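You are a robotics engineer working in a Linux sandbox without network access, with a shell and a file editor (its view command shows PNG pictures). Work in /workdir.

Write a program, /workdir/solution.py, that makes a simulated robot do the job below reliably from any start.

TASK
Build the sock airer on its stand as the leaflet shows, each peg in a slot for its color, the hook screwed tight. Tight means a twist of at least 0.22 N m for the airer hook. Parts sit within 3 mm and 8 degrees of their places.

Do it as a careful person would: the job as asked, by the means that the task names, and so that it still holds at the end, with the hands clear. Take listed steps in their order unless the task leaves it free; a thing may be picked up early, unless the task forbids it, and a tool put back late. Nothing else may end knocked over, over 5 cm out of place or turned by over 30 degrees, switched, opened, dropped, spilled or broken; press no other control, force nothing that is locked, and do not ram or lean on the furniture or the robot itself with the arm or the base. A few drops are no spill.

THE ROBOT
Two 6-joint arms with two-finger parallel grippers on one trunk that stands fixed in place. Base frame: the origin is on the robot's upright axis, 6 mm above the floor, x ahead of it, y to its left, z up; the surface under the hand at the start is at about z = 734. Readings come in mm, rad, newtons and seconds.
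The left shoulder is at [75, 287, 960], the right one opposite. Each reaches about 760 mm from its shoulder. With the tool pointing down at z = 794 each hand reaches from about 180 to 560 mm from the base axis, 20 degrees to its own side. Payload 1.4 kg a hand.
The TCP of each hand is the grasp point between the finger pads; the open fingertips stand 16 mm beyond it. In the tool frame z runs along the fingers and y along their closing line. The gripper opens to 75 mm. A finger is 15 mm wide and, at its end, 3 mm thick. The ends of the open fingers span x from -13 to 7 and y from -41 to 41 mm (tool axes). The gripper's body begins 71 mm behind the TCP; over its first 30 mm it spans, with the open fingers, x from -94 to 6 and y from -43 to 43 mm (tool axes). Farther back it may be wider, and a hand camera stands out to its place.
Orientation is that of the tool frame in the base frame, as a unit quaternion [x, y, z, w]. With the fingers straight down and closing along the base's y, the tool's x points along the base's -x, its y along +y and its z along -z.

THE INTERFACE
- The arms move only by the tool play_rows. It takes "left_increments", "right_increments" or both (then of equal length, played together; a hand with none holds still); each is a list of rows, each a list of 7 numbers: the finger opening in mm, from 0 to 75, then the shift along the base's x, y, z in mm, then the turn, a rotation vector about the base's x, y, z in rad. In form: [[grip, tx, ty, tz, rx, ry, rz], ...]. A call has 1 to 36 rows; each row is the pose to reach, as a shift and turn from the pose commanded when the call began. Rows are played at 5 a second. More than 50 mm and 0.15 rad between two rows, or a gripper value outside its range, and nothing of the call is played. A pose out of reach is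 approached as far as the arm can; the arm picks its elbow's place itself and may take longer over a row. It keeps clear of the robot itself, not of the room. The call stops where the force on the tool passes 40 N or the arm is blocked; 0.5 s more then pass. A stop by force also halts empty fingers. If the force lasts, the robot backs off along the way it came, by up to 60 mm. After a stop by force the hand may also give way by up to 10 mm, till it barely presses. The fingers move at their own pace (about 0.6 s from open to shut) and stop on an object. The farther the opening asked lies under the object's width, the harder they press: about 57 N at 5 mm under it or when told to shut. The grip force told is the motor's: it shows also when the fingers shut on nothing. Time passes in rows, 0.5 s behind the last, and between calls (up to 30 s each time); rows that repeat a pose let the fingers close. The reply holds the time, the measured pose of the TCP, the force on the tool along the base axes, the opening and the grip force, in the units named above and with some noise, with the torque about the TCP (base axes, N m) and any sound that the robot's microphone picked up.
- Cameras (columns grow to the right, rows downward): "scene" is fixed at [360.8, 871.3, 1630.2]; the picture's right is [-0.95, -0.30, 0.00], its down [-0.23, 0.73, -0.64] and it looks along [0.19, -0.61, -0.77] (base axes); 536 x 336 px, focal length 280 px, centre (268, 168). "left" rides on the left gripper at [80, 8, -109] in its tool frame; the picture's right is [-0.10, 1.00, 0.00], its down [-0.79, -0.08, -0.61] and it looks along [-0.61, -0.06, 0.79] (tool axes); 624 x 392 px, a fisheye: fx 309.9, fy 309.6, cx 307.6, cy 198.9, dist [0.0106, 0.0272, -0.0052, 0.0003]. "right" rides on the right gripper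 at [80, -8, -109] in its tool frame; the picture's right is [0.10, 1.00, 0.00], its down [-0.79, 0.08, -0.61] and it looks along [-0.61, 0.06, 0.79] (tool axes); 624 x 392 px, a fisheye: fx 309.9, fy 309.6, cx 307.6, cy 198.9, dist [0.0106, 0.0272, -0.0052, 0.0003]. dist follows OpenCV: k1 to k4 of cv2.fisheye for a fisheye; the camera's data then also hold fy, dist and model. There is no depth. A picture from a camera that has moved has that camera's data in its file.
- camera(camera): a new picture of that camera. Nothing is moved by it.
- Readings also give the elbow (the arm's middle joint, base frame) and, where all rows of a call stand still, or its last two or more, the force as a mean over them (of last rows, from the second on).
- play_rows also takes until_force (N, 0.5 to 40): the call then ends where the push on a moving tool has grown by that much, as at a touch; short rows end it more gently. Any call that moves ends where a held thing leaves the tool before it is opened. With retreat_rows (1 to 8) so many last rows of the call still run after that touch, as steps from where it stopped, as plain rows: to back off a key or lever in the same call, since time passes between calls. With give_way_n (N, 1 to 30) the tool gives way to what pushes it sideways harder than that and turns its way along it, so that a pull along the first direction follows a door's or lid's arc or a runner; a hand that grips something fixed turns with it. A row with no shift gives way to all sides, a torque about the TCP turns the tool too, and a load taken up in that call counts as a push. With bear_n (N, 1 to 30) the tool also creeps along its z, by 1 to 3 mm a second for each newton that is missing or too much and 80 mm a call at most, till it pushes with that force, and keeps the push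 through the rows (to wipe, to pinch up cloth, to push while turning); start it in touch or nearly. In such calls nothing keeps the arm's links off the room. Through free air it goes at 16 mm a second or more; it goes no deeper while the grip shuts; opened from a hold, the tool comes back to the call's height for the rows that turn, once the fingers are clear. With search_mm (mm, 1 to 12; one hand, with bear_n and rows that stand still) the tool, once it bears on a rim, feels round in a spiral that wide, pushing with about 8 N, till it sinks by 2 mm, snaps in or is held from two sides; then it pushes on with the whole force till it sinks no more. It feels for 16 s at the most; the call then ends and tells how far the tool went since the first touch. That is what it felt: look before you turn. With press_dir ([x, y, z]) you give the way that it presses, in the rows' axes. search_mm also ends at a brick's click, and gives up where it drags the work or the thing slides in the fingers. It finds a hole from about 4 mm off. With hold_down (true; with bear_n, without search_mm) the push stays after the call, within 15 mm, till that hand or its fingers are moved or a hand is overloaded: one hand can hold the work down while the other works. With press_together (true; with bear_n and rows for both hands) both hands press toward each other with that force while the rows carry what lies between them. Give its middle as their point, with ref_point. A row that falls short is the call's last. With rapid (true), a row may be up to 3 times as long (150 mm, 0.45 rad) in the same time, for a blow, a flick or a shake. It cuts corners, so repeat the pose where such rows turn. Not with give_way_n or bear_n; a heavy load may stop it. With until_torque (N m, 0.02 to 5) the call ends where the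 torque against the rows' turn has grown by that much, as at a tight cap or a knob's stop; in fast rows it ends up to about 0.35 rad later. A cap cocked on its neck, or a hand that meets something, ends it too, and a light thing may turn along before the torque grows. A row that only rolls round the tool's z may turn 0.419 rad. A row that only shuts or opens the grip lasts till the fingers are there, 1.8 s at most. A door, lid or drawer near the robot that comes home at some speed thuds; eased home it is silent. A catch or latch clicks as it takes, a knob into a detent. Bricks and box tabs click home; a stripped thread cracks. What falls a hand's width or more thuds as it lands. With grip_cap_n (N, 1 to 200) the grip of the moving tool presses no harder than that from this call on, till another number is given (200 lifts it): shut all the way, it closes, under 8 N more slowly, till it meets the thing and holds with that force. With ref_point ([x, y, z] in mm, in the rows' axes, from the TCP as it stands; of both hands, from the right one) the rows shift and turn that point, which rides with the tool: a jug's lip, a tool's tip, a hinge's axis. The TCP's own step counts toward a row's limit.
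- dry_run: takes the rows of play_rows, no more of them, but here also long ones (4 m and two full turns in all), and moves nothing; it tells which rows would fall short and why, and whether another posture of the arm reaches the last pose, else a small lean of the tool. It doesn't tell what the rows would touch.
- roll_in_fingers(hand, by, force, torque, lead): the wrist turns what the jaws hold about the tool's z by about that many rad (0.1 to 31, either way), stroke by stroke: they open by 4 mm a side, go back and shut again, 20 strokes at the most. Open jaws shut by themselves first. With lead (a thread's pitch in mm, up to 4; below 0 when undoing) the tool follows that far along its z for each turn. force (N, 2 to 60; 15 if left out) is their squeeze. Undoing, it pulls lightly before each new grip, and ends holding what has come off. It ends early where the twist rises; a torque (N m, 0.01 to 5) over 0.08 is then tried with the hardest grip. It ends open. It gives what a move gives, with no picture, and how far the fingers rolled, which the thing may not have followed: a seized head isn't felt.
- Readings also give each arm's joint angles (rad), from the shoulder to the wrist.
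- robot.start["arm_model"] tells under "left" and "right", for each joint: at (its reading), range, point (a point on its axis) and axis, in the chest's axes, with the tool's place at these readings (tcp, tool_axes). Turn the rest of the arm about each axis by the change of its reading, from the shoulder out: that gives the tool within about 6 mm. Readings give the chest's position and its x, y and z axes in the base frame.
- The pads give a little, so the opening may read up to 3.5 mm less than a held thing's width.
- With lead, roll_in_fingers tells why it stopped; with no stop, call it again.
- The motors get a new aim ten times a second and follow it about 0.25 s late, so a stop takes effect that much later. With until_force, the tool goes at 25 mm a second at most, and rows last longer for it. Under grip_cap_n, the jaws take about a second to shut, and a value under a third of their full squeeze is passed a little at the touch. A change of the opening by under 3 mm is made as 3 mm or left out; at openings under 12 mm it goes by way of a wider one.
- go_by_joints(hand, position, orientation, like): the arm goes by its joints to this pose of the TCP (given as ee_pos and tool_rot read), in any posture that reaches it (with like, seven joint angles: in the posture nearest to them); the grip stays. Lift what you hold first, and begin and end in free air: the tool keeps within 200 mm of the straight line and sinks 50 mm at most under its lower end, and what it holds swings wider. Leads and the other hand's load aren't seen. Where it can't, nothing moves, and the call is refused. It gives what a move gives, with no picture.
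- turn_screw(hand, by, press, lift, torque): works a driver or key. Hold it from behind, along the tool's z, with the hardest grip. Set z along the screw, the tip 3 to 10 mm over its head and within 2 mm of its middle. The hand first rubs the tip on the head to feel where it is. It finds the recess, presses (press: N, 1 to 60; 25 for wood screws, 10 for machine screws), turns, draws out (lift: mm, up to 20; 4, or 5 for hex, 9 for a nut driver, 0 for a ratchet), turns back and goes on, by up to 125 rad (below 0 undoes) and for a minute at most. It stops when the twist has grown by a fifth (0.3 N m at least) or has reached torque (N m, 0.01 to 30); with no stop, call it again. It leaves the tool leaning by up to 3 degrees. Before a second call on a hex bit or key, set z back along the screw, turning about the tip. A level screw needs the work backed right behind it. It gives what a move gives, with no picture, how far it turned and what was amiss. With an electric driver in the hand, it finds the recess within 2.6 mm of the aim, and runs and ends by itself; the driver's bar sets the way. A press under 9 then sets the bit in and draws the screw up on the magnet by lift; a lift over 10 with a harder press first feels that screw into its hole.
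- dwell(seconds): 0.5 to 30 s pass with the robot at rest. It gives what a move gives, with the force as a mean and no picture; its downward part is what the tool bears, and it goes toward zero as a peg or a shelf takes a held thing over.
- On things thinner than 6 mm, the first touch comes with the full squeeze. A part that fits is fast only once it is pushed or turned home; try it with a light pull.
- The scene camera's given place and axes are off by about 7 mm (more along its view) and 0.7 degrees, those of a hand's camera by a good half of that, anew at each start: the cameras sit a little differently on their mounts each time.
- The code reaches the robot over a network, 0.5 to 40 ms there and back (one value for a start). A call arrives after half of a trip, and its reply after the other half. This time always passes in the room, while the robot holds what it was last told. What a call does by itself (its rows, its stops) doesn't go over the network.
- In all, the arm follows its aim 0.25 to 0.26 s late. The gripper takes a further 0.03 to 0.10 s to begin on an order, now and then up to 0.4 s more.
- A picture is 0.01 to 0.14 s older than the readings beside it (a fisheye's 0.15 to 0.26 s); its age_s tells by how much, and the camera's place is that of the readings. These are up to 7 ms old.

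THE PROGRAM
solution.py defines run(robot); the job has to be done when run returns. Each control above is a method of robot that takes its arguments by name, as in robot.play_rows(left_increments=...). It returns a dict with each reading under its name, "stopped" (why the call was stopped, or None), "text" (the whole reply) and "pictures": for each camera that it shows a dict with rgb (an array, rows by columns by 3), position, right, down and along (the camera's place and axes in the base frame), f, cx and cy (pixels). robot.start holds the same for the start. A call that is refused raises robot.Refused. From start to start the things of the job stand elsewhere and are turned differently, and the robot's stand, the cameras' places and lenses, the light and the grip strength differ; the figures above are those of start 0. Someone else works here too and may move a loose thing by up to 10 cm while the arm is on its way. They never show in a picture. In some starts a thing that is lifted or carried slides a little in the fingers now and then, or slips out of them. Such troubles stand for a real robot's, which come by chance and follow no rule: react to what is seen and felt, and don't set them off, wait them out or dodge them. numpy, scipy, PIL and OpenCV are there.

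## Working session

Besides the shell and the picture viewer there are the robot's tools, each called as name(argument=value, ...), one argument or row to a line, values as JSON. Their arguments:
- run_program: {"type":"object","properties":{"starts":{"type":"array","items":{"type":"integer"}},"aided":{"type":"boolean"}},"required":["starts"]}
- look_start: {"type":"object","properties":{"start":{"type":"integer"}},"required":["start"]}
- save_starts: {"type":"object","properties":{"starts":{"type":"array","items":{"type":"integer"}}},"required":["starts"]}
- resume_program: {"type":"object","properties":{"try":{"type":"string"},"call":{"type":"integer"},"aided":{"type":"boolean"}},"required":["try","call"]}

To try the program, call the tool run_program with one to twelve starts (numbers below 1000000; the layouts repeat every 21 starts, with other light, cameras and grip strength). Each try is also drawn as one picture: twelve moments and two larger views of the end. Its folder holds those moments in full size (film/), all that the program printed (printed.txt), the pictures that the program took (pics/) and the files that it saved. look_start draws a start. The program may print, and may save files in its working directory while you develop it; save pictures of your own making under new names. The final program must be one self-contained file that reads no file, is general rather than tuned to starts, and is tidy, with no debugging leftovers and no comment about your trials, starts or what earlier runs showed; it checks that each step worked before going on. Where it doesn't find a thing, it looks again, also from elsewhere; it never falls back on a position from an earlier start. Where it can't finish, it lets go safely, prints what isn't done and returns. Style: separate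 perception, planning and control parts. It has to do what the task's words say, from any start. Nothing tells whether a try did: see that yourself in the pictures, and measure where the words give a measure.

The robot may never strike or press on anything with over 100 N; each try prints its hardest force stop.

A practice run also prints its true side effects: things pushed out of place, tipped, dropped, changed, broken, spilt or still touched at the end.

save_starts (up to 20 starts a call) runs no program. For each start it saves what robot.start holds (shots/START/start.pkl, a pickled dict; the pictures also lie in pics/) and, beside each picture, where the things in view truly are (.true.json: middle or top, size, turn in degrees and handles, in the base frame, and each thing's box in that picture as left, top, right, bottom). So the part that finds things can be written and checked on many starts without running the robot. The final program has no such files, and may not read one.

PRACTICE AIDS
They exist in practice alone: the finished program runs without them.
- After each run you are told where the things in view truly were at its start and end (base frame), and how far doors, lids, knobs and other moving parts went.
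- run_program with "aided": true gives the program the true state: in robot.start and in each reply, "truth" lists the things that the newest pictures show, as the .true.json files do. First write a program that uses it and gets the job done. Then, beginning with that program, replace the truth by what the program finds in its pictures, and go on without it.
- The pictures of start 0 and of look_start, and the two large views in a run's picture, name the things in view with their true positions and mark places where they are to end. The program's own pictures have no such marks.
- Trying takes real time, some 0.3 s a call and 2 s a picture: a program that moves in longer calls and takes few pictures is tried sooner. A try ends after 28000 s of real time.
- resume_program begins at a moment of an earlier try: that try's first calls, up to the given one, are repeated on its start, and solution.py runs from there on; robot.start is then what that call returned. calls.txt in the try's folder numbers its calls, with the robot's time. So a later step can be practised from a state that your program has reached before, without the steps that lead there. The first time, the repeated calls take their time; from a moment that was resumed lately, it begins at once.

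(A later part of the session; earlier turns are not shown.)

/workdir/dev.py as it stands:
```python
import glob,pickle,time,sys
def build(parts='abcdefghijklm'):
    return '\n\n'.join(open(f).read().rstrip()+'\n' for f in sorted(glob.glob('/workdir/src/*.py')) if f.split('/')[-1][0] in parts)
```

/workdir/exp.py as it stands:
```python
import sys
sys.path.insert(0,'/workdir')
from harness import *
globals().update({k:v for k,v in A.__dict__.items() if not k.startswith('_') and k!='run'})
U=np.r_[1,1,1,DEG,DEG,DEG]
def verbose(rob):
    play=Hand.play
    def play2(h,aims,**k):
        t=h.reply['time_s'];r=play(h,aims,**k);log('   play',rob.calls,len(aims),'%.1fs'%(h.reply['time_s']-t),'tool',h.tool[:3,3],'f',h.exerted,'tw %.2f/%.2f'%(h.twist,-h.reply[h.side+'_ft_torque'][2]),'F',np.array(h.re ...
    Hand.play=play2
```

View /workdir/v/m.png

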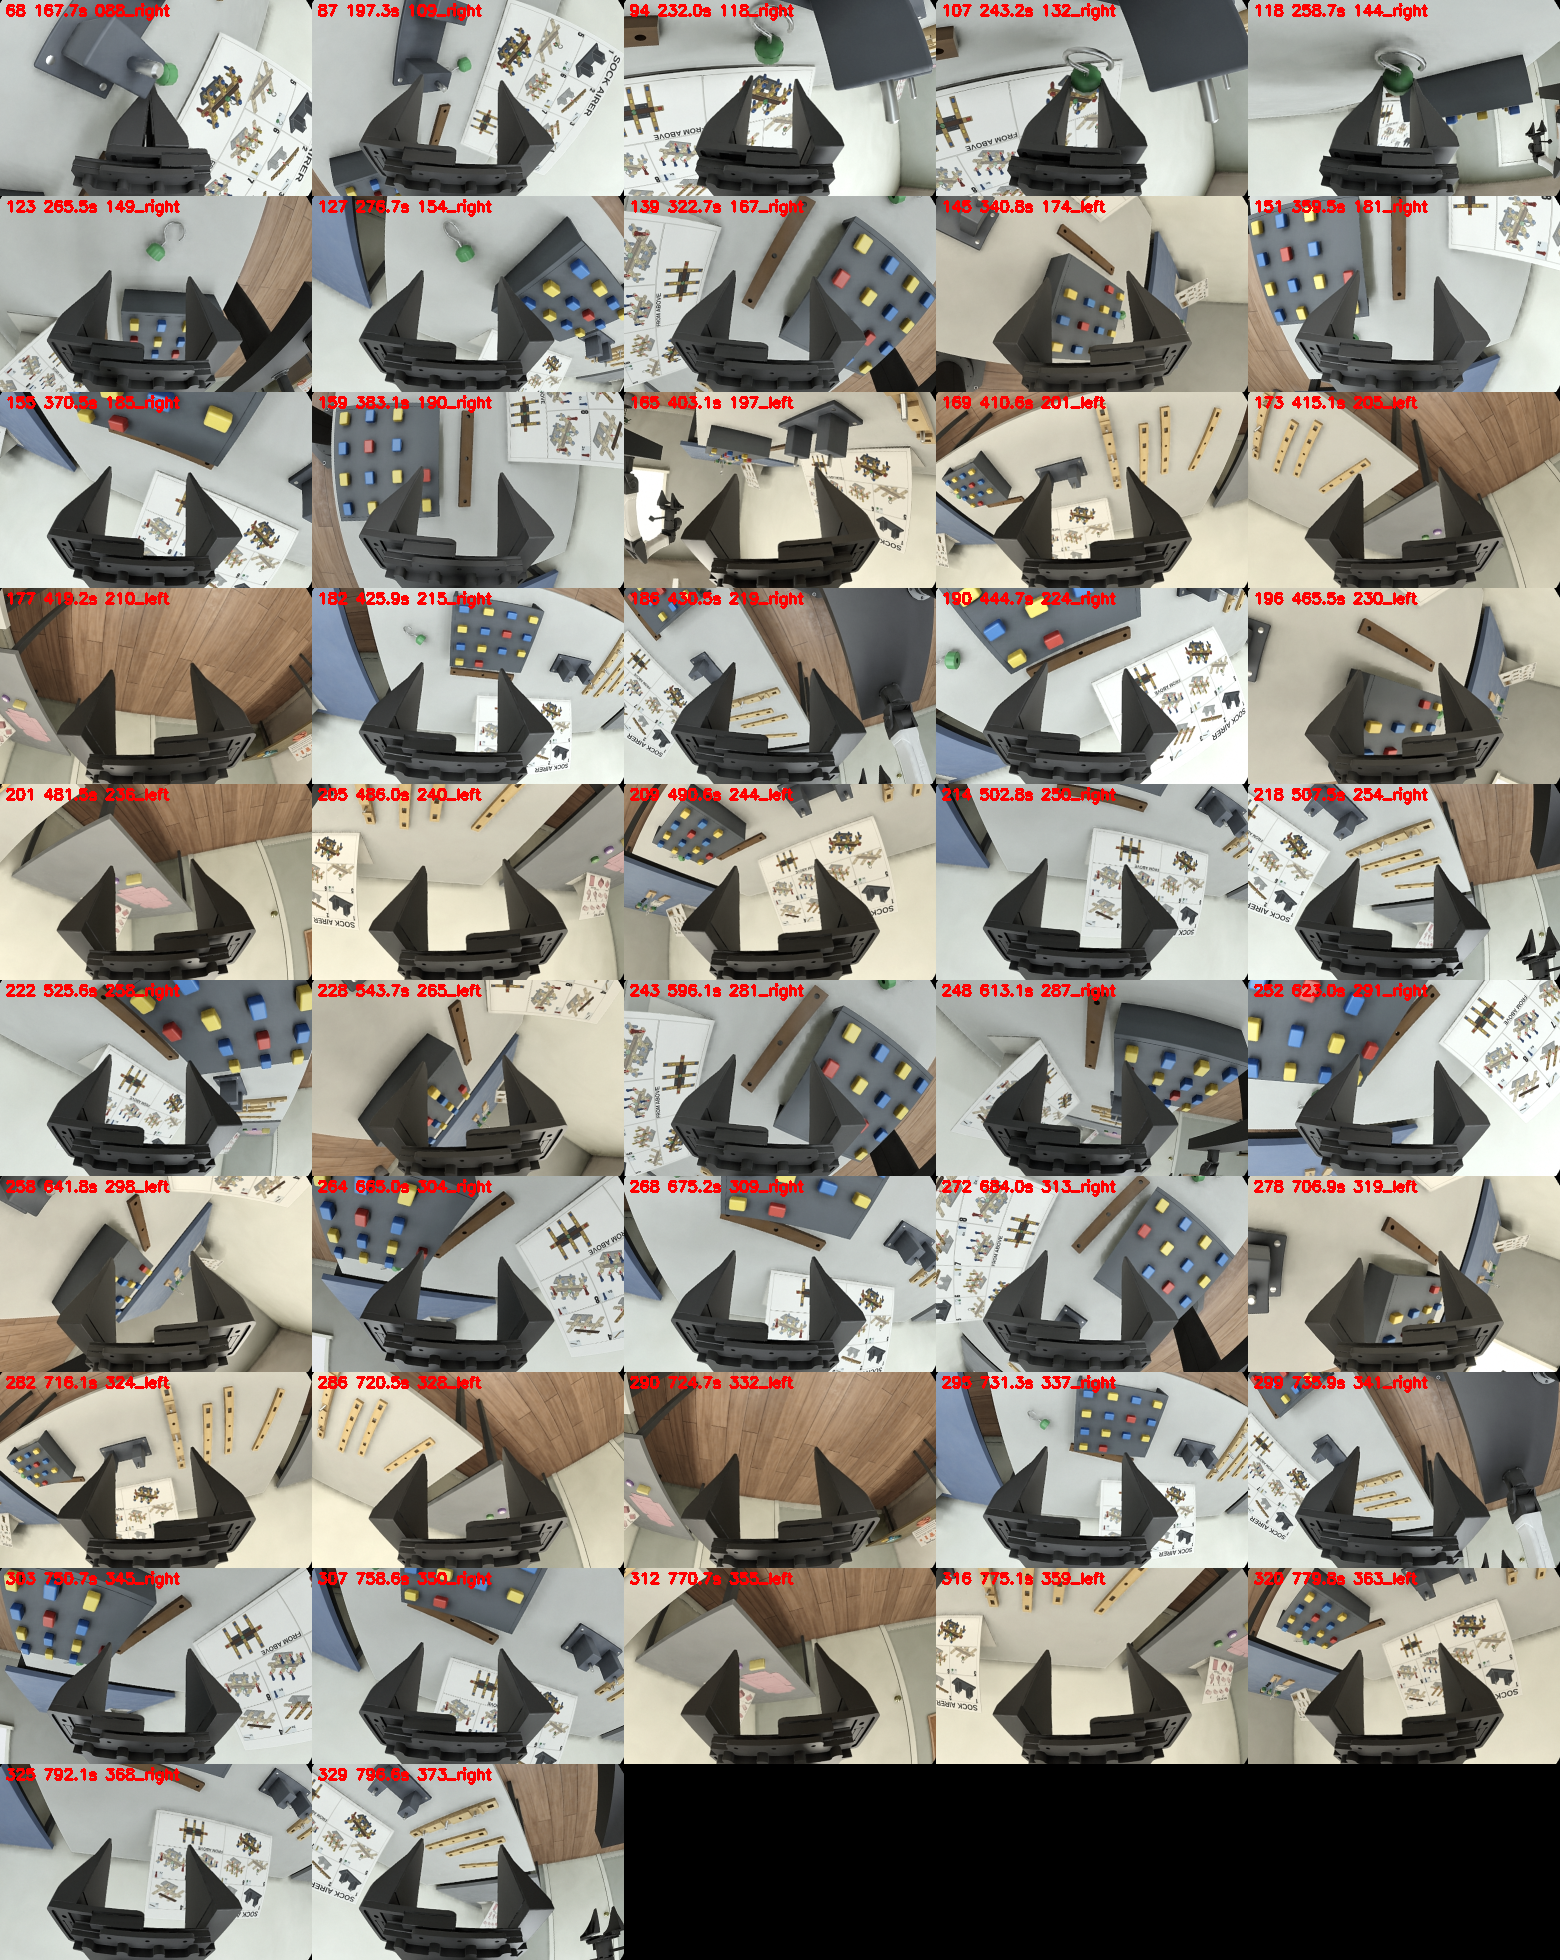

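```bash
cd /workdir && ls && wc -l src/*.py && cat src/k_scout.py
```

```text
__pycache__
at.py
ba.pkl
ba.py
chk.py
dbg.py
dev.py
drops.py
dry.sh
dry2.sh
dry3.sh
e.py
e1.py
ed.py
exp.py
geo.py
harness.py
held.pkl
jc.py
jm.py
kinfit.py
kinfit2.py
kinfit3.py
l2.sh
lay.py
lg.sh
lib0.py
lint.py
loops.pkl
meas.py
mk.py
mont.py
ns.py
off.py
pics
pm.py
prides.pkl
prides2.pkl
runs
sfm.py
shots
sol_dev1.py
sol_exp.py
sol_full.py
sol_peg1.py
sol_v055.py
sol_v061.py
solution.py
src
src_034
src_037
src_040
src_042
src_043
src_044
src_045
src_046
src_049
src_050
src_054
src_056
src_057
src_060
src_v1
start0
t1.py
t10.py
t100.py
t101.py
t102.py
t103.py
t104.py
t105.py
t106.py
t107.py
t108.py
t109.py
t11.py
t12.py
t13.py
t14.py
t15.py
t16.py
t17.py
t18.py
t19.py
t2.py
t20.py
t21.py
t22.py
t23.py
t24.py
t25.py
t26.py
t27.py
t28.py
t29.py
t3.out
t3.py
t30.py
t31.py
t32.py
t33.py
t4.py
t40.py
t41.py
t42.py
t43.py
t44.py
t45.py
t46.py
t47.py
t48.py
t49.py
t5.py
t50.py
t51.py
t52.py
t53.py
t54.py
t55.py
t56.py
t57.py
t58.py
t59.py
t6.py
t60.py
t61.py
t62.py
t63.py
t64.py
t7.py
t70.py
t71.py
t72.py
t73.py
t74.py
t75.py
t76.py
t77.py
t78.py
t79.py
t8.py
t80.py
t81.py
t82.py
t83.py
t84.py
t85.py
t86.py
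t87.py
t88.py
t89.py
t9.py
t90.py
t91.py
t92.py
t93.py
t94.py
t95.py
t96.py
t97.py
t98.py
t99.py
v
w0.pkl
   100 src/a_geometry.py
   180 src/b_shapes.py
   217 src/c_arm.py
   187 src/d_pictures.py
   326 src/e_world.py
   338 src/f_detect.py
   137 src/g_space.py
   354 src/h_grasps.py
   252 src/j_control.py
   423 src/k_scout.py
   356 src/l_worker.py
   403 src/m_builder.py
  3273 total
# =============================================================================
# The scout: moves the cameras about and keeps the model of the world up to date.
# =============================================================================

TABLE_GUESS = 734.0
UNSEEN_HEIGHT = 115.0
WORK_RADIUS = 800.0
SURE_CAPS = 12  # fewer of the rack's caps may match its pattern in a wrong way
ON_TABLE = sigmas(4, 4, 0.15, 0.2, 0.05, 1.5)
ROLLED_ABOUT = sigmas(2, 2, 2, 3, 5, 8)
IN_SLOT = sigmas(0.6, 0.6, 0.15, 0.8, 0.8, 1.5)
SEATED = sigmas(0.5, 0.5, 1.0, 1.0, 1.0, 1.5)
ON_STUD = sigmas(0.2, 0.2, 0.8, 0.4, 0.4, 0.5)
PROUD = sigmas(2, 1.5, 3, 4, 6, 4)
ANYHOW = sigmas(5, 5, 5, 12, 6, 6)
RINGS_OF_VIEWS = (({'left': (-45, -15, 15, 45, 75, 105), 'right': (35, 5, -25, -55)}, 330, 1040, 10),
                  ({'left': (90, 65, 40, 15, -10, -35), 'right': (25, 0, -25, -50)}, 500, 1010, 28))


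class Scout:
    def __init__(self, robot):
        self.robot = robot
        self.world = world = World(robot.start, TABLE_GUESS)
        self.hands = {world.arms[side]: Hand(robot, world, side) for side in HANDS}
        self.rack, self.stand = world.declare('rack', RACK), world.declare('stand', STAND)
        self.spine, self.cover, self.hook = (world.declare(*what) for what in (('spine', SPINE), ('cover strip', COVER), ('hook', HOOK)))
        self.bars = [world.declare('cross bar', BAR) for _ in range(3)]
        self.pegs = [world.declare('peg', PEGS[colour]) for _, colour in RACK_SLOTS]
        self.strips = [self.cover, self.spine, *self.bars]
        self.parked, self.mishaps = set(), []
        self.top = self.table_top = None
        self.hook_is_threaded = self.hook_is_tight = False
        self.blank = world.save()

    # ----- what is where

    def knows(self, body):
        return body in self.world.bodies

    def slots(self):
        """Every slot that can take a peg now: its parent, its pose there, and the colour that belongs in it."""
        slots = [(self.rack, pose(slot), None) for slot, _ in RACK_SLOTS]
        for side in (-1, 1) if self.hook.parent is self.spine else ():
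            slots += [(bar, pose((side * x, 0, BAR_HEIGHT)), colour) for bar in self.bars for x, colour in ((INNER_SLOT, YELLOW), (OUTER_SLOT, BLUE))]
            slots.append((self.spine, pose((side * END_SLOT, 0, SPINE_HEIGHT)), RED))
        return slots

    def peg_in(self, parent, slot):
        return next((peg for peg in filter(self.knows, self.pegs) if peg.parent is parent and norm((peg.local - slot)[:2, 3]) < 22), None)

    def slot_of(self, peg):
        return min((slot for parent, slot, _ in self.slots() if parent is peg.parent), key=lambda slot: norm((peg.local - slot)[:2, 3]))

    def pride(self, peg):
        """How far a peg stands proud of its slot."""
        return (peg.local - self.slot_of(peg))[2, 3]

    def bench(self):
        """The stand's pose, turned so that its y points away from the robot."""
        t = self.world.pose_of(self.stand)
        return t if t[:2, 1] @ t[:2, 3] > 0 else t @ flat_pose((0, 0, 0), math.pi)

    # ----- getting about

    def easel(self):
        """A box for the leaflet, which leans back behind the stand and behind whatever lies there."""
        bench, foot = self.bench(), 175.0
        for shape, t, scale in (self.world.solid(body) for body in self.world.bodies if body.parent is None):
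            points = apply(inv(bench) @ t, shape_balls(shape, scale)[:, :3])
            foot = max(foot, points[np.abs(points[:, 0]) < 330, 1].max(initial=0) + 25)
        return bench @ pose((0, foot, 0), rot(-X * 25 * DEG)) @ pose((0, 100, 200)), np.array([300.0, 100.0, 200.0])

    def space(self, without=(), extra=()):
        world = self.world
        solids = [world.solid(body) for body in world.bodies if body not in without and not isinstance(body.root.parent, Arm)]
        if not self.knows(self.stand):
            return Space(world.table + UNSEEN_HEIGHT, solids)
        return Space(world.table, [*solids, *extra], (TRUNK, self.easel()), self.mishaps)

    def balls(self, hand, as_it_is=False):
        """Balls for a hand and its load, with the fingers as they are told to be."""
        balls = gripper_balls(hand.gap if hand.held or as_it_is else hand.grip, hand.arm.sign)
        if hand.held:
            balls = np.r_[balls, carried(shape_balls(hand.held.shape, self.world.scale), hand.held.local)]
        return balls

    def go(self, hand, q):
        self.make_room_for(hand)
        self.travel(hand, q)

    def ease_free(self, hand):
        """Gets the gripper's body and its camera away from what they touch; they may have caught under an edge."""
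        space, balls = self.space(), gripper_balls(hand.gap, hand.arm.sign)
        balls = balls[balls[:, 2] < -70]
        for _ in range(3):
            if not hand.held and space.clearance(hand.tool, balls) < 0:
                options = shifted(hand.tool, np.r_[ring(18, 0), ring(13, 13), [18 * Z]])
                hand.move_to(options[np.argmax(space.clearance(options, balls))], step=6.0)

    def travel(self, hand, q):
        self.ease_free(hand)
        way = find_way(hand.arm, hand.q, q, self.space(), self.balls(hand), self.balls(hand, as_it_is=True))
        if not way:
            raise Trouble('there is no free way')
        hand.travel(way)

    def park(self, hand):
        if hand not in self.parked:
            self.travel(hand, posture_at(hand.arm, 65 * DEG, 270, 1030, 8 * DEG))
            self.parked.add(hand)

    def make_room_for(self, hand):
        for other in self.hands.values():
            if other is not hand:
                self.park(other)
        self.parked.discard(hand)

    def look(self, hand):
        view = hand.look()
        self.world.arrive(view)
        return view

    def observe(self, hand, *bodies, without=None):
        """Fits the model to a new picture; tells whether these bodies show as they should."""
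        world, view = self.world, self.look(hand)
        before = best = world.save()
        best_share, supports = 0.35, {}
        for reaches in ((7, 3.5, 2), (16, 9, 4, 2), (36, 24, 14, 7, 3.5, 2)):
            view.support = {}
            if reaches[0] > 20:
                world.doubt(view.arm)
            world.fit(view, [body for body in world.bodies if body not in (hand.held, without)], reaches)
            share = Support.pooled(view.support.values()).share
            share += 0.1 * (all(view.support.get(body, Support()).good for body in bodies) - 1)
            if share > best_share + 0.05:
                best, best_share, supports = world.save(), share, view.support
            world.restore(before)
            if best_share > 0.72 and all(supports.get(body, Support()).good for body in bodies):
                break
        world.restore(best)
        view.support, hand.view = supports, view
        return all(supports.get(body, Support()).good for body in bodies)

    def look_from(self, hand, q):
        self.go(hand, q)
        return self.look(hand)

    def look_at(self, hand, point, distance, roll=None):
        space, balls = self.space(), self.balls(hand)
        for q in viewpoints(hand.arm, hand.lens, point, distance, roll):
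            if space.clearance(hand.arm.true_tool(q), balls) > 30:
                return self.look_from(hand, q)
        return None

    def look_around(self, point, count, distance=220):
        """Views of a point from places that lie well apart."""
        world, space, options, views = self.world, self.space(), [], []
        solids = [world.solid(body) for body in world.bodies]
        for hand in self.hands.values():
            postures = viewpoints(hand.arm, hand.lens, point, distance)
            for q in postures[::1 + len(postures) // 200]:
                tool = hand.arm.true_tool(q)
                away = apply(tool, hand.arm.mount()[:3, 3]) - point
                if space.clearance(tool, self.balls(hand)) > 35 and tool[2, 3] > world.table + UNSEEN_HEIGHT:
                    hidden = (cast(solids, point + away, unit(ring(20, 0, 5) - away))[0] < norm(away) - 30).mean()
                    options.append((norm(away) / distance + 2 * hidden, hand, q, unit(away)))
        chosen = []
        for _ in range(min(count, len(options))):
            chosen.append(min(options, key=lambda one: one[0] + 5 * sum(max(0, 0.75 - norm(one[3] - other[3])) for other in chosen)))
        for _, hand, q, _ in sorted(chosen, key=lambda one: one[1] in self.parked):
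            hand.grip = hand.grip if hand.held else FULL_GAP
            self.go(hand, q)
            self.observe(hand)
            views.append(hand.view)
        return views

    # ----- the first look round

    def sight_rack(self, view):
        """Fits the model to the pattern of caps if enough of it shows. Returns the rack's rough place if any of it does."""
        world = self.world
        found = view and find_rack(view.picture, world.camera(view), world.table)
        if not found:
            return None
        place, caps, pixels = found
        if len(caps) >= SURE_CAPS:
            if not self.knows(self.rack):
                world.attach(self.rack, None, place, sigmas(40, 40, 0.15, 0.05, 0.05, 10))
                for peg, (slot, _) in zip(self.pegs, RACK_SLOTS):
                    world.attach(peg, self.rack, pose(slot), IN_SLOT)
            world.fit_points(view, self.rack, caps, pixels, 2.0)
            world.fit(view)
        return apply(world.placed(None, place), Z * RACK_SIZE[2])

    def seek_rack(self, views):
        more = (self.look_from(hand, posture_at(hand.arm, azimuth * DEG, 320, 1030, 15 * DEG))
                for azimuth in (-15, -45, 15, 45) for hand in self.hands.values())
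        for view in itertools.chain(views, more):
            hint = self.sight_rack(view)
            if hint is not None and not self.knows(self.rack):
                self.sight_rack(self.look_at(self.hands[view.arm], hint, 330))
            if self.knows(self.rack):
                return
        raise Trouble('the peg rack is not in sight')

    def calibrate(self):
        """Learns each arm's errors from its own fingers and from the rack, seen in several postures."""
        world, hands = self.world, list(self.hands.values())[::-1]
        world.restore(self.blank)
        views = [self.look(hand) for hand in hands]
        for view in views:
            world.fit_fingers(view)
        self.seek_rack(views)
        for hand in hands:
            for roll, distance in ((0, 330), (-80, 250), (-35, 360), (35, 240), (80, 310)):
                view = self.look_at(hand, apply(world.pose_of(self.rack), Z * RACK_SIZE[2]), distance, roll * DEG)
                if view:
                    self.sight_rack(view)
                    views.append(view)
        return views

    def sweep(self, azimuths, radius, height, pitch):
        views = []
        for hand in self.hands.values():
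            for azimuth in azimuths[hand.side]:
                views.append(self.look_from(hand, posture_at(hand.arm, azimuth * DEG, radius, height, pitch * DEG)))
                self.world.fit(views[-1])
        return views

    def survey(self):
        world, loose = self.world, [*self.strips, self.hook]
        views = self.calibrate()
        for ring_of_views in RINGS_OF_VIEWS:
            views += self.sweep(*ring_of_views)
            self.search([self.stand], views)
            if self.knows(self.stand):
                self.search(loose, views)
                world.start_over()
                for view in views[:2]:
                    world.fit_fingers(view)
                for view in views:
                    world.arrive(view)
                    world.fit(view)
                self.search(loose, views)
                if all(map(self.knows, loose)):
                    break
        if not self.knows(self.stand):
            raise Trouble('the stand is not in sight')
        world.anchor(self.stand)
        if self.knows(self.hook):
            self.look_again(self.hook)
        self.map_table(views, loose)
        for hand in self.hands.values():
            self.polish(hand)

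    def polish(self, hand):
        """Looks at the stand from the postures in which the arm's model is least sure."""
        world, arm = self.world, hand.arm
        options = viewpoints(arm, hand.lens, apply(world.pose_of(self.stand), Z * POST_TOP / 2), 170, least_elbow=0.45)
        options = options[np.linspace(0, len(options) - 1, min(len(options), 150)).astype(int)]
        options = options[self.space().clearance(arm.true_tool(options), self.balls(hand)) > 45]
        for _ in range(min(len(options), 3)):
            note('unsure', max(world.uncertainty(arm, q) for q in options))
            self.go(hand, max(options, key=lambda q: world.uncertainty(arm, q)))
            self.observe(hand)

    def map_table(self, views, loose):
        """Finds the part of the table that things can be put on: it looks bare and lies about the kit."""
        world, bench = self.world, self.bench()
        self.top = TopView([Sight.of(world, view, margin=2) for view in views], world.table + 5)
        for body in filter(self.knows, loose):
            self.top.cover_up(*world.solid(body))
        kit = np.vstack([apply(t, shape_balls(shape, scale)[:, :3]) for shape, t, scale in map(world.solid, world.bodies)])
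        kit = apply(inv(bench), kit)
        about = self.top.region(apply(bench, corners(kit.min(0) - (200, 60, 0), np.maximum(kit.max(0) + (200, 15, 0), 130))))
        _, patches = cv2.connectedComponents((about & (cv2.blur(self.top.maps[None], (3, 3)) > 0.45)).astype(np.uint8))
        self.table_top = patches == np.bincount(patches[patches > 0]).argmax()

    # ----- finding what has no place

    def edge_count(self, view, body):
        world = self.world
        return len(view.picture.predict_edges(world.camera(view), world.solid(body), [world.solid(other) for other in world.bodies]).point)

    def best_views(self, body, views, count=3):
        def worth(view):
            away = (self.world.camera(view) - self.world.pose_of(body))[:3, 3]
            return self.edge_count(view, body) * away[2] / norm(away) ** 2

        return sorted(views, key=worth)[::-1][:count]

    def try_place(self, body, parent, local, sigma, views):
        """Puts a body at a supposed place and tells how well the pictures bear that out."""
        world = self.world
        world.attach(body, parent, local, sigma)
        supports = []
        for view in self.best_views(body, views):
            world.arrive(view)
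            world.fit(view, [body])
            supports.append(view.support.pop(body, Support()))
        return Support.pooled(supports)

    def adopt_best(self, body, candidates, views, least=-np.inf, enough=np.inf):
        """Of (score, parent, pose, sigma) candidates, keeps the best that the pictures bear out."""
        world = self.world
        before = best = world.save()
        best_score = least
        for score, *place in candidates:
            support = self.try_place(body, *place, views)
            if support.good and score + support.share > best_score:
                best_score, best = score + support.share, world.save()
            world.restore(before)
            if best_score >= enough:
                break
        world.restore(best)
        return best is not before

    def find_in_slot(self, peg, parent, slot, views):
        """Looks whether a peg is in a slot, and if it is right down or stands proud."""
        world = self.world
        solids = [world.solid(body) for body in world.bodies]
        places = [slot @ pose(r=rot(Y * lean * DEG)) @ pose(Z * height) for height in (0, *range(6, 55, 5))
                  for lean in (0, -12, 12)[:1 + 2 * (height > 20)]]
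        placed = [world.placed(parent, place) for place in places]
        scores = sum((Sight.of(world, view, world.bodies).coverage(solids, peg.shape, placed, world.scale) for view in views), np.zeros(len(places)))
        return self.adopt_best(peg, [(scores[k] / scores.max() - 0.1 * (k > 0), parent, places[k], PROUD if k else SEATED)
                                     for k in np.argsort(-scores)[:4] if scores[k] > max(0.7 * scores.max(), 20)], views)

    def find_on_stud(self, views, doubt=180):
        """Looks whether the hook is on the stud, how far down, and which way its loop faces, which is known to within so many degrees."""
        world, hook = self.world, self.hook
        height = np.clip(hook.local[2, 3], HOOK_SEAT[2, 3], STUD_TOP)
        yaws = yaw_of(hook.local) + np.array(sorted(range(-doubt, doubt + 1, 2), key=abs)) * DEG
        placed = [world.placed(self.spine, flat_pose(Z * height, yaw)) for yaw in yaws]
        yaw = yaws[np.argmax(sum(Sight.of(world, view, world.bodies).wire_contrast(placed, world.scale) for view in views))]
        note('   loop %.0f' % ((yaw - yaws[0]) / DEG), doubt, 'z %.1f' % hook.local[2, 3])
        heights = [height, *np.linspace(HOOK_SEAT[2, 3], STUD_TOP, 5)]
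        return self.adopt_best(hook, [(0, self.spine, flat_pose(Z * z, yaw), ON_STUD) for z in heights], views, enough=0.75)

    def find_on_table(self, sights, views):
        world = self.world
        for spot, witnesses in spots_of(sights, world.table + 14, GREEN, (15, 40)):
            if norm(spot - self.bench()[:3, 3]) < WORK_RADIUS:
                found = hook_poses(spot, witnesses, world.table, world.scale)
                if self.adopt_best(self.hook, ((score, None, place, ROLLED_ABOUT) for score, place in found), views):
                    return

    def search(self, bodies, views):
        world, top = self.world, None
        bodies = [body for body in bodies if not self.knows(body)]
        sights = [Sight.of(world, view) for view in views] if bodies else []
        for body in bodies:
            if body is self.hook:
                if not (self.cover.parent and self.find_on_stud(views)):
                    self.find_on_table(sights, views)
            elif body in self.pegs:
                for parent, slot, _ in self.slots():
                    if norm(world.placed(parent, slot)[:2, 3] - body.last_place[:2]) < 22 and not self.peg_in(parent, slot):
                        self.find_in_slot(body, parent, slot, views)
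            else:
                top = top or TopView(sights, world.table + 8)
                places = top.matches(body.shape.material[0], *(world.scale * (body.shape.high - body.shape.low)[:2]))
                if self.adopt_best(body, ((0, None, place, ON_TABLE) for place in places), views, enough=0):
                    top.cover_up(*world.solid(body))

    def look_again(self, body):
        """Makes a part on the table out anew, from near by. Tells whether it lies as was thought."""
        thought = self.world.pose_of(body)
        views = self.look_around(thought[:3, 3], 3, 260)
        self.world.lose(body)
        self.search([body], views)
        note('again', self.knows(body) and difference(self.world.pose_of(body), thought) / np.r_[1, 1, 1, DEG, DEG, DEG])
        return self.knows(body) and norm(apply(self.world.pose_of(body) - thought, Z * body.shape.high[2])) < 8

    def placing(self, body, t):
        """The parent, pose and sigma for a body that has been made out at this pose."""
        world = self.world
        if body.shape in (BAR, COVER) and t[2, 2] < 0:
            t = t @ pose(Z * body.shape.high[2] * world.scale, rot(X * math.pi))
        if body is self.hook and self.hook_is_threaded:
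            local = world.local_to(self.spine, t)
            if norm((local - HOOK_SEAT)[:3, 3]) < KNOB_RADIUS:
                return self.spine, flat_pose(Z * local[2, 3], yaw_of(local)), ON_STUD
        for parent, slot, _ in self.slots() if body in self.pegs and t[2, 2] > UPRIGHT else ():
            mouth = apply(inv(t), world.placed(parent, slot)[:3, 3])
            if norm(mouth[:2]) < 7 and -PEG_REACH < mouth[2] < 6:
                return parent, world.local_to(parent, t), PROUD
        return None, world.local_to(None, t), ANYHOW

    def track_down(self, body, views):
        """Takes a closer look at each trace of a body that may lie anyhow and on anything."""
        world, area = self.world, self.top.region(self.top.xy[self.table_top])
        for trace in Traces(world, views, body.shape, self.top, area).clouds()[:3]:
            near = self.look_around(trace.mean(0), 4, 200 + 100 * (body in self.strips))
            traces = Traces(world, near, body.shape, self.top, area)
            cloud = next((cloud for cloud in traces.clouds() if np.linalg.norm(cloud - trace.mean(0), axis=1).min() < 60), trace)
            if body is self.hook:
                spot = cloud.mean(0)
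                floor, witnesses = max(world.table, spot[2] - KNOB_RADIUS), [(Sight.of(world, view, world.bodies), spot) for view in near]
                found = [(score, shifted(t, Z * floor)) for score, t in hook_poses(spot, witnesses, floor, world.scale)]
            else:
                found = traces.poses(cloud)
            note('trace', len(trace), trace.mean(0), len(cloud), [('%.2f' % score, t[:3, 3], t[2, :3]) for score, t in found])
            if self.adopt_best(body, [(score, *self.placing(body, t)) for score, t in found], near):
                return

    def find(self, body):
        """Looks for a body that has no place: first where it was last, then all over the table."""
        views, rings = [], list(RINGS_OF_VIEWS)
        for other in () if self.knows(body) else filter(self.knows, self.strips):
            if not other.parent:
                self.world.loosen(other, ON_TABLE)  # the body may have knocked it
        while not self.knows(body):
            if not views and body.last_place is not None:
                views = self.look_around(np.r_[body.last_place[:2], self.world.table + 30], 4, 280)
            elif rings:
                views += self.sweep(*rings.pop(0))
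            else:
                raise Stuck(f'the {body.name} is not to be found')
            views = views or self.sweep(*rings.pop(0))
            self.search([body], views)
            if not self.knows(body):
                self.track_down(body, views)
```

```bash
cd /workdir && cat sol_full.py && cat at.py && cat mk.py
```

```text
import sys
sys.path.insert(0,'/workdir')
from exp import *
import traceback
def run(robot):
    J,rob=begin(robot,Builder);verbose(rob);A.print=lambda *a:(log('PRINT',rob.calls,*a),print(rob.calls,*a))
    B=A.Builder;A.Builder=lambda r:(setattr(A,"Builder",B),J)[1]
    try: A.run(rob)
    except Exception: log(traceback.format_exc());raise
    finally: checkpoint(J,rob,'end')
"""development only: a Builder as it was at a look"""
from exp import *
def at(run,n):
    J,_=load('runs/%s/ck_end.pkl'%run);W,arm,post,pic=load('runs/%s/dbg/%04d.pkl'%(run,n))
    old=J.world;every=lambda w:[v for k,v in vars(w).items() if isinstance(v,(list,dict)) and len(v)>15 and isinstance(list(v)[-1],Body)]
    names=lambda n:[b for b in W.bodies if b.name==n]
    J.world=W;J.hands={W.arms[h.side]:h for h in J.hands.values()}
    for a,h in J.hands.items(): h.arm=a;h.world=W;h.held=None
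    for k,n in (('rack','rack'),('stand','stand'),('spine','spine'),('cover','cover strip'),('hook','hook')):
        if names(n): setattr(J,k,names(n)[0])
    J.bars=names('cross bar');J.pegs=names('peg');J.strips=[J.cover,J.spine,*J.bars];J.mishaps=[]
    return J
def resume(robot,run,n):
    cwd=os.getcwd();os.chdir('/workdir');J=at(run,n);os.chdir(cwd)
    rob=Rob(robot,n);J.robot=rob;J.parked=set()
    for a,h in J.hands.items():
        h.robot=rob;h.reply=robot.start;h.aim=a.joints_from(robot.start);h.aim_is_sure=False;h.grip=robot.start[h.side+'_finger_gap'];h.grip=float(np.clip(h.grip,0,75))
    install(J,rob);verbose(rob);A.print=lambda *a:(log('PRINT',rob.calls,*a),print(rob.calls,*a))
    return J,rob
"""builds the self-contained solution.py"""
import dev,re,ast
s=dev.build()
s=''.join(l for l in s.splitlines(True) if not re.match(r'\s*note\(',l))
assert 'note(' not in s;ast.parse(s)
open('solution.py','w').write(s);print(len(s.splitlines()),'lines')
```

```bash
cd /workdir && sed -n 1,215p src/f_detect.py
```

```text
# =============================================================================
# Perception 3: finding things of which nothing is known yet.
# =============================================================================

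def colour_masks(picture):
    _, yellowness, redness = np.moveaxis(picture.features, -1, 0)
    masks = {YELLOW: (yellowness > 0.3) & (redness < 0.25) & (redness > -0.08),
             BLUE: (yellowness < -0.27) & (redness < -0.12),
             RED: redness > 0.42,
             GREEN: (redness < -0.25) & (yellowness > -0.15)}
    return {colour: mask & picture.free & (picture.bright | (colour == GREEN)) for colour, mask in masks.items()}


def blobs(picture, camera, height, colours, sizes, usable=True):
    """Patches of a colour whose size, at this height, is within the given range: colour, pixel, place."""
    found, masks = [], colour_masks(picture)
    for colour in colours:
        mask = cv2.morphologyEx((masks[colour] & usable).astype(np.uint8), cv2.MORPH_OPEN, np.ones((3, 3), np.uint8))
        _, _, stats, centres = cv2.connectedComponentsWithStats(mask)
        for area, pixel in zip(stats[1:, 4], centres[1:]):
            ray = camera[:3, :3] @ picture.lens.rays(pixel)
            distance = (height - camera[2, 3]) / min(ray[2], -1e-3)
            if area >= 15 and sizes[0] < math.sqrt(area) * distance / picture.lens.f[0] < sizes[1]:
                found.append((colour, pixel, camera[:3, 3] + distance * ray))
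    return found


def find_rack(picture, camera, table):
    """Matches the pattern of peg caps. Returns the rack's pose on the table, cap centres in its frame, and their pixels."""
    caps = np.array([slot + Z * CAP[2] / 2 for slot, _ in RACK_SLOTS])
    found = blobs(picture, camera, table + caps[0, 2], PEGS, (12, 32))
    if len(found) < 7:
        return None
    model, seen = caps[:, 0] + 1j * caps[:, 1], np.array([complex(*place[:2]) for _, _, place in found])
    alike = np.array([colour for _, colour in RACK_SLOTS])[:, None] == [colour for colour, _, _ in found]
    best = (6, None)
    for (a, i), (b, j) in itertools.combinations(np.argwhere(alike), 2):
        if not 0 < abs(model[a] - model[b]) < 120:
            continue
        turn = (seen[i] - seen[j]) / (model[a] - model[b])
        if 0.75 < abs(turn) < 1.35:
            origin = seen[i] - turn * model[a]
            distance = np.where(alike, np.abs((origin + turn * model)[:, None] - seen), np.inf)
            score = np.maximum(0, 1 - (distance.min(1) / 22) ** 2).sum()
            if score > best[0]:
                best = score, (origin, turn, distance)
    if best[1] is None:
        return None
    origin, turn, distance = best[1]
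    matched = distance.min(1) < 18
    pixels = np.array([pixel for _, pixel, _ in found])[distance.argmin(1)]
    return flat_pose((origin.real, origin.imag, 0), np.angle(turn)), caps[matched], pixels[matched]


def material_odds(picture):
    """For each pixel, how much it looks like table, wood, the brown strip, the dark stand or the green knob."""
    lightness, yellowness, redness = np.moveaxis(picture.features, -1, 0)

    def within(value, low, high, soft):
        return np.clip(np.minimum(value - low, high - value) / soft + 0.5, 0, 1)

    return {TABLE: within(lightness, -0.2, 1, 0.1) * within(yellowness, -0.13, 0.13, 0.08) * within(redness, -0.07, 0.07, 0.04),
            WOOD: within(lightness, -0.42, 1, 0.1) * within(yellowness, 0.2, 1.2, 0.1) * within(redness, 0.03, 0.27, 0.05),
            BROWN: within(lightness, -0.9, -0.2, 0.1) * within(yellowness, 0.15, 1.2, 0.1) * within(redness, 0.2, 0.7, 0.08),
            DARK: within(lightness, -2, -0.3, 0.1) * within(yellowness, -0.3, 0.12, 0.08) * within(redness, -0.14, 0.1, 0.05),
            GREEN: within(yellowness, -0.15, 0.8, 0.1) * within(redness, -1.2, -0.22, 0.1)}


def silhouette(picture, camera, solids, skip=None):
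    covered = np.zeros(picture.free.shape, np.uint8)
    for shape, t, scale in solids:
        for piece, material in zip(shape.pieces, shape.material):
            if material == skip:
                continue
            points = apply(inv(camera) @ t, scale * (piece if len(piece) > 8 else (piece[:, None] + piece).reshape(-1, 3) / 2))
            if points[:, 2].min() > 0:
                cv2.fillConvexPoly(covered, cv2.convexHull((8 * picture.lens.project(points)).round().astype(np.int32)), 1, shift=3)
    return covered


@dataclass
class Sight:
    """A picture, where it was taken from, and its pixels that no known thing covers."""
    picture: Picture
    camera: np.ndarray
    usable: np.ndarray

    @staticmethod
    def of(world, view, without=(), margin=1):
        camera = world.camera(view)
        covered = silhouette(view.picture, camera, [world.solid(body) for body in world.bodies if body not in without])
        return Sight(view.picture, camera, view.picture.free & (cv2.dilate(covered, None, iterations=margin) == 0))

    def pixels(self, points):
        return self.picture.lens.project(apply(inv(self.camera), points))

    def shows(self, points):
        uv = self.pixels(points)
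        free = self.picture.is_free(uv)
        u, v = np.moveaxis(np.where(free[..., None], uv, 0).round().astype(int), -1, 0)
        return free & self.usable[v, u]

    def likeness(self, solids, colour):
        """For each solid, how well its outline agrees with the patch of this colour that it lies on."""
        masks = [silhouette(self.picture, self.camera, [solid], STEEL) for solid in solids]
        x, y, w, h = cv2.boundingRect(np.bitwise_or.reduce(masks))
        window = np.s_[y:y + h, x:x + w]
        usable = self.usable[window]
        patch = colour_masks(self.picture)[colour][window] & usable
        masks = np.array([mask[window] > 0 for mask in masks]) & usable
        return ((masks & patch).sum((1, 2)) + 1) / ((masks | patch).sum((1, 2)) + 10)

    def coverage(self, solids, shape, places, scale):
        """For each place of a peg among these solids, how many more pixels of its colour it would cover than others."""
        picture, colour = self.picture, shape.material[0]
        caps = self.pixels(np.vstack([apply(t, scale * shape.pieces[0]) for t in places]))
        step = max(1, np.ptp(caps, axis=0).prod() / 2500) ** 0.5
        uv = grid(*map(np.arange, caps.min(0), caps.max(0), (step, step))).T
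        uv = uv[picture.is_free(uv)]
        if not len(uv):
            return np.zeros(len(places))
        origin, rays = self.camera[:3, 3], picture.lens.rays(uv) @ self.camera[:3, :3].T
        depth, material, _ = cast(solids, origin, rays)
        _, yellowness, redness = picture.sample(picture.features, uv[None])[0].T
        tint = {YELLOW: yellowness - 2.2 * np.abs(redness) - 0.24, BLUE: -0.5 * yellowness - 0.1, RED: 0.4 * redness - 0.19}[colour]
        votes = np.clip(tint / 0.12, -1, 1) * (material != colour) * step ** 2
        return np.array([votes @ (cast([(shape, t, scale)], origin, rays)[0] < depth) for t in places])

    def wire_contrast(self, places, scale):
        """For each pose of the hook, how much a thin line stands out where its wire would be."""
        wire = scale * np.concatenate([np.linspace(a, b, 3, endpoint=False) for a, b in zip(WIRE[:-1], WIRE[1:])])
        points = np.array([apply(t, wire) for t in places])
        across = unit(np.cross(np.gradient(points, axis=1), points - self.camera[:3, 3]))
        left, a, b, c, right = (self.picture.sample(self.picture.features, self.pixels(points + d * across))
                                for d in (-4.5, -1.1, 0, 1.1, 4.5))
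        contrast = np.mean([np.minimum(*(np.linalg.norm(v - side, axis=-1) for side in (left, right))) for v in (a, b, c)], 0)
        contrast = np.clip(contrast - 0.7 * np.linalg.norm(left - right, axis=-1), 0, 0.1)
        return (np.sqrt(contrast) * self.shows(points)).mean(1)

    def hole_contrast(self, places, scale):
        """For each pose of the hook, whether the knob's hole shows dark where it should."""
        points = np.array([apply(t, scale * np.r_[ring(2, 0, 6), ring(9, 0, 6)]) for t in places])
        lightness = self.picture.sample(self.picture.features, self.pixels(points))[..., 0]
        facing = np.array([t[:3, 2] @ unit(t[:3, 3] - self.camera[:3, 3]) for t in places])
        darkness = np.median(lightness[:, 6:], axis=1) - lightness[:, :6].min(1)
        return np.clip(darkness - 0.12, -0.12, 0.12) * np.clip(3 * facing - 0.6, 0, 1)


def resting(shape, scale, r, xy):
    """The pose on the table with this attitude and with the first piece's middle over xy."""
    points = scale * np.vstack(shape.pieces) @ r.T
    return pose(np.r_[xy - (scale * r @ shape.pieces[0].mean(0))[:2], -points[:, 2].min()], r)


def lying(shape, roll):
    """The attitude in which a thing that is rolled so lies on its first piece and on its far end, which points along x."""
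    way = np.sign(shape.pieces[-1][:, 2].mean() - shape.pieces[0][:, 2].mean())
    r = turns(1, way * (90 + np.arange(20)) * DEG) @ rot(Z * roll)
    head, tail = ((np.vstack(pieces) @ r[:, 2].T).min(0) for pieces in (shape.pieces[:1], shape.pieces[1:]))
    return r[np.abs(head - tail).argmin()]


def settled(shape, scale, local):
    """The pose on the table that a thing falls into from one that is near it."""
    r = local[:3, :3]
    if shape.material[0] in (WOOD, BROWN) or r[2, 2] > UPRIGHT:
        axis = r[:, np.abs(r[2]).argmax()]
        r = rot(unit(np.cross(axis, Z * np.sign(axis[2]))) * math.acos(min(1, abs(axis[2])))) @ r
    return resting(shape, scale, r, apply(local, scale * shape.pieces[0].mean(0))[:2])


def spots_of(sights, height, colour, sizes):
    """Places where the pictures agree on a patch of a colour, the best attested first; with each, the sights that show it best."""
    found = [(sight, place) for sight in sights for _, _, place in blobs(sight.picture, sight.camera, height, [colour], sizes, sight.usable)]

    def worth(entry):
        sight, place = entry
        away = sight.camera[:3, 3] - place
        return sight.shows(place + np.r_[ring(22, 0), ring(50, -8)]).mean() ** 2 * away[2] / norm(away) ** 2

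    while found:
        places = np.array([place for _, place in found])
        near = np.linalg.norm(places[:, None] - places, axis=2) < 14
        best = near[near.sum(1).argmax()]
        yield np.median(places[best], axis=0), sorted(itertools.compress(found, best), key=worth)[::-1][:4]
        found = list(itertools.compress(found, ~best))


def hook_poses(spot, witnesses, table, scale, most=4):
    """The likeliest poses on the table, with their scores, for a hook whose knob is at this spot."""
    attitudes = [np.eye(3)] + [lying(HOOK, roll * DEG) for roll in (-110, -70, 70, 110)]
    places = [resting(HOOK, scale, rot(Z * yaw * DEG) @ r, spot[:2]) for r in attitudes for yaw in range(0, 360, 6)]
    scores = 0
    for sight, place in witnesses:
        raised = [shifted(t, np.r_[(place - spot)[:2], table]) for t in places]
        scores += (sight.likeness([(HOOK, t, scale) for t in raised], GREEN) + 2 * sight.wire_contrast(raised, scale)
                   + sight.hole_contrast(raised, scale))
    axes = np.array(places)[:, :3, 2]
    for _ in range(most):
        k = scores.argmax()
        yield scores[k] / len(witnesses), places[k]
        scores[axes @ axes[k] > 0.85] = -np.inf


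class TopView:
    """What the pictures show on a level plane, as maps of each material."""

    CELL = 2.5

    def __init__(self, sights, height, low=(-350, -750), high=(1000, 1200)):
        self.corner = np.array(low, float)
        self.size = np.ceil((high - self.corner) / self.CELL).astype(int)
        self.xy = self.corner + self.CELL * np.dstack(np.indices(self.size))
        points = np.dstack([self.xy, np.full(self.size, height)]).astype(np.float32)
        self.weight = np.zeros(self.size, np.float32)
```

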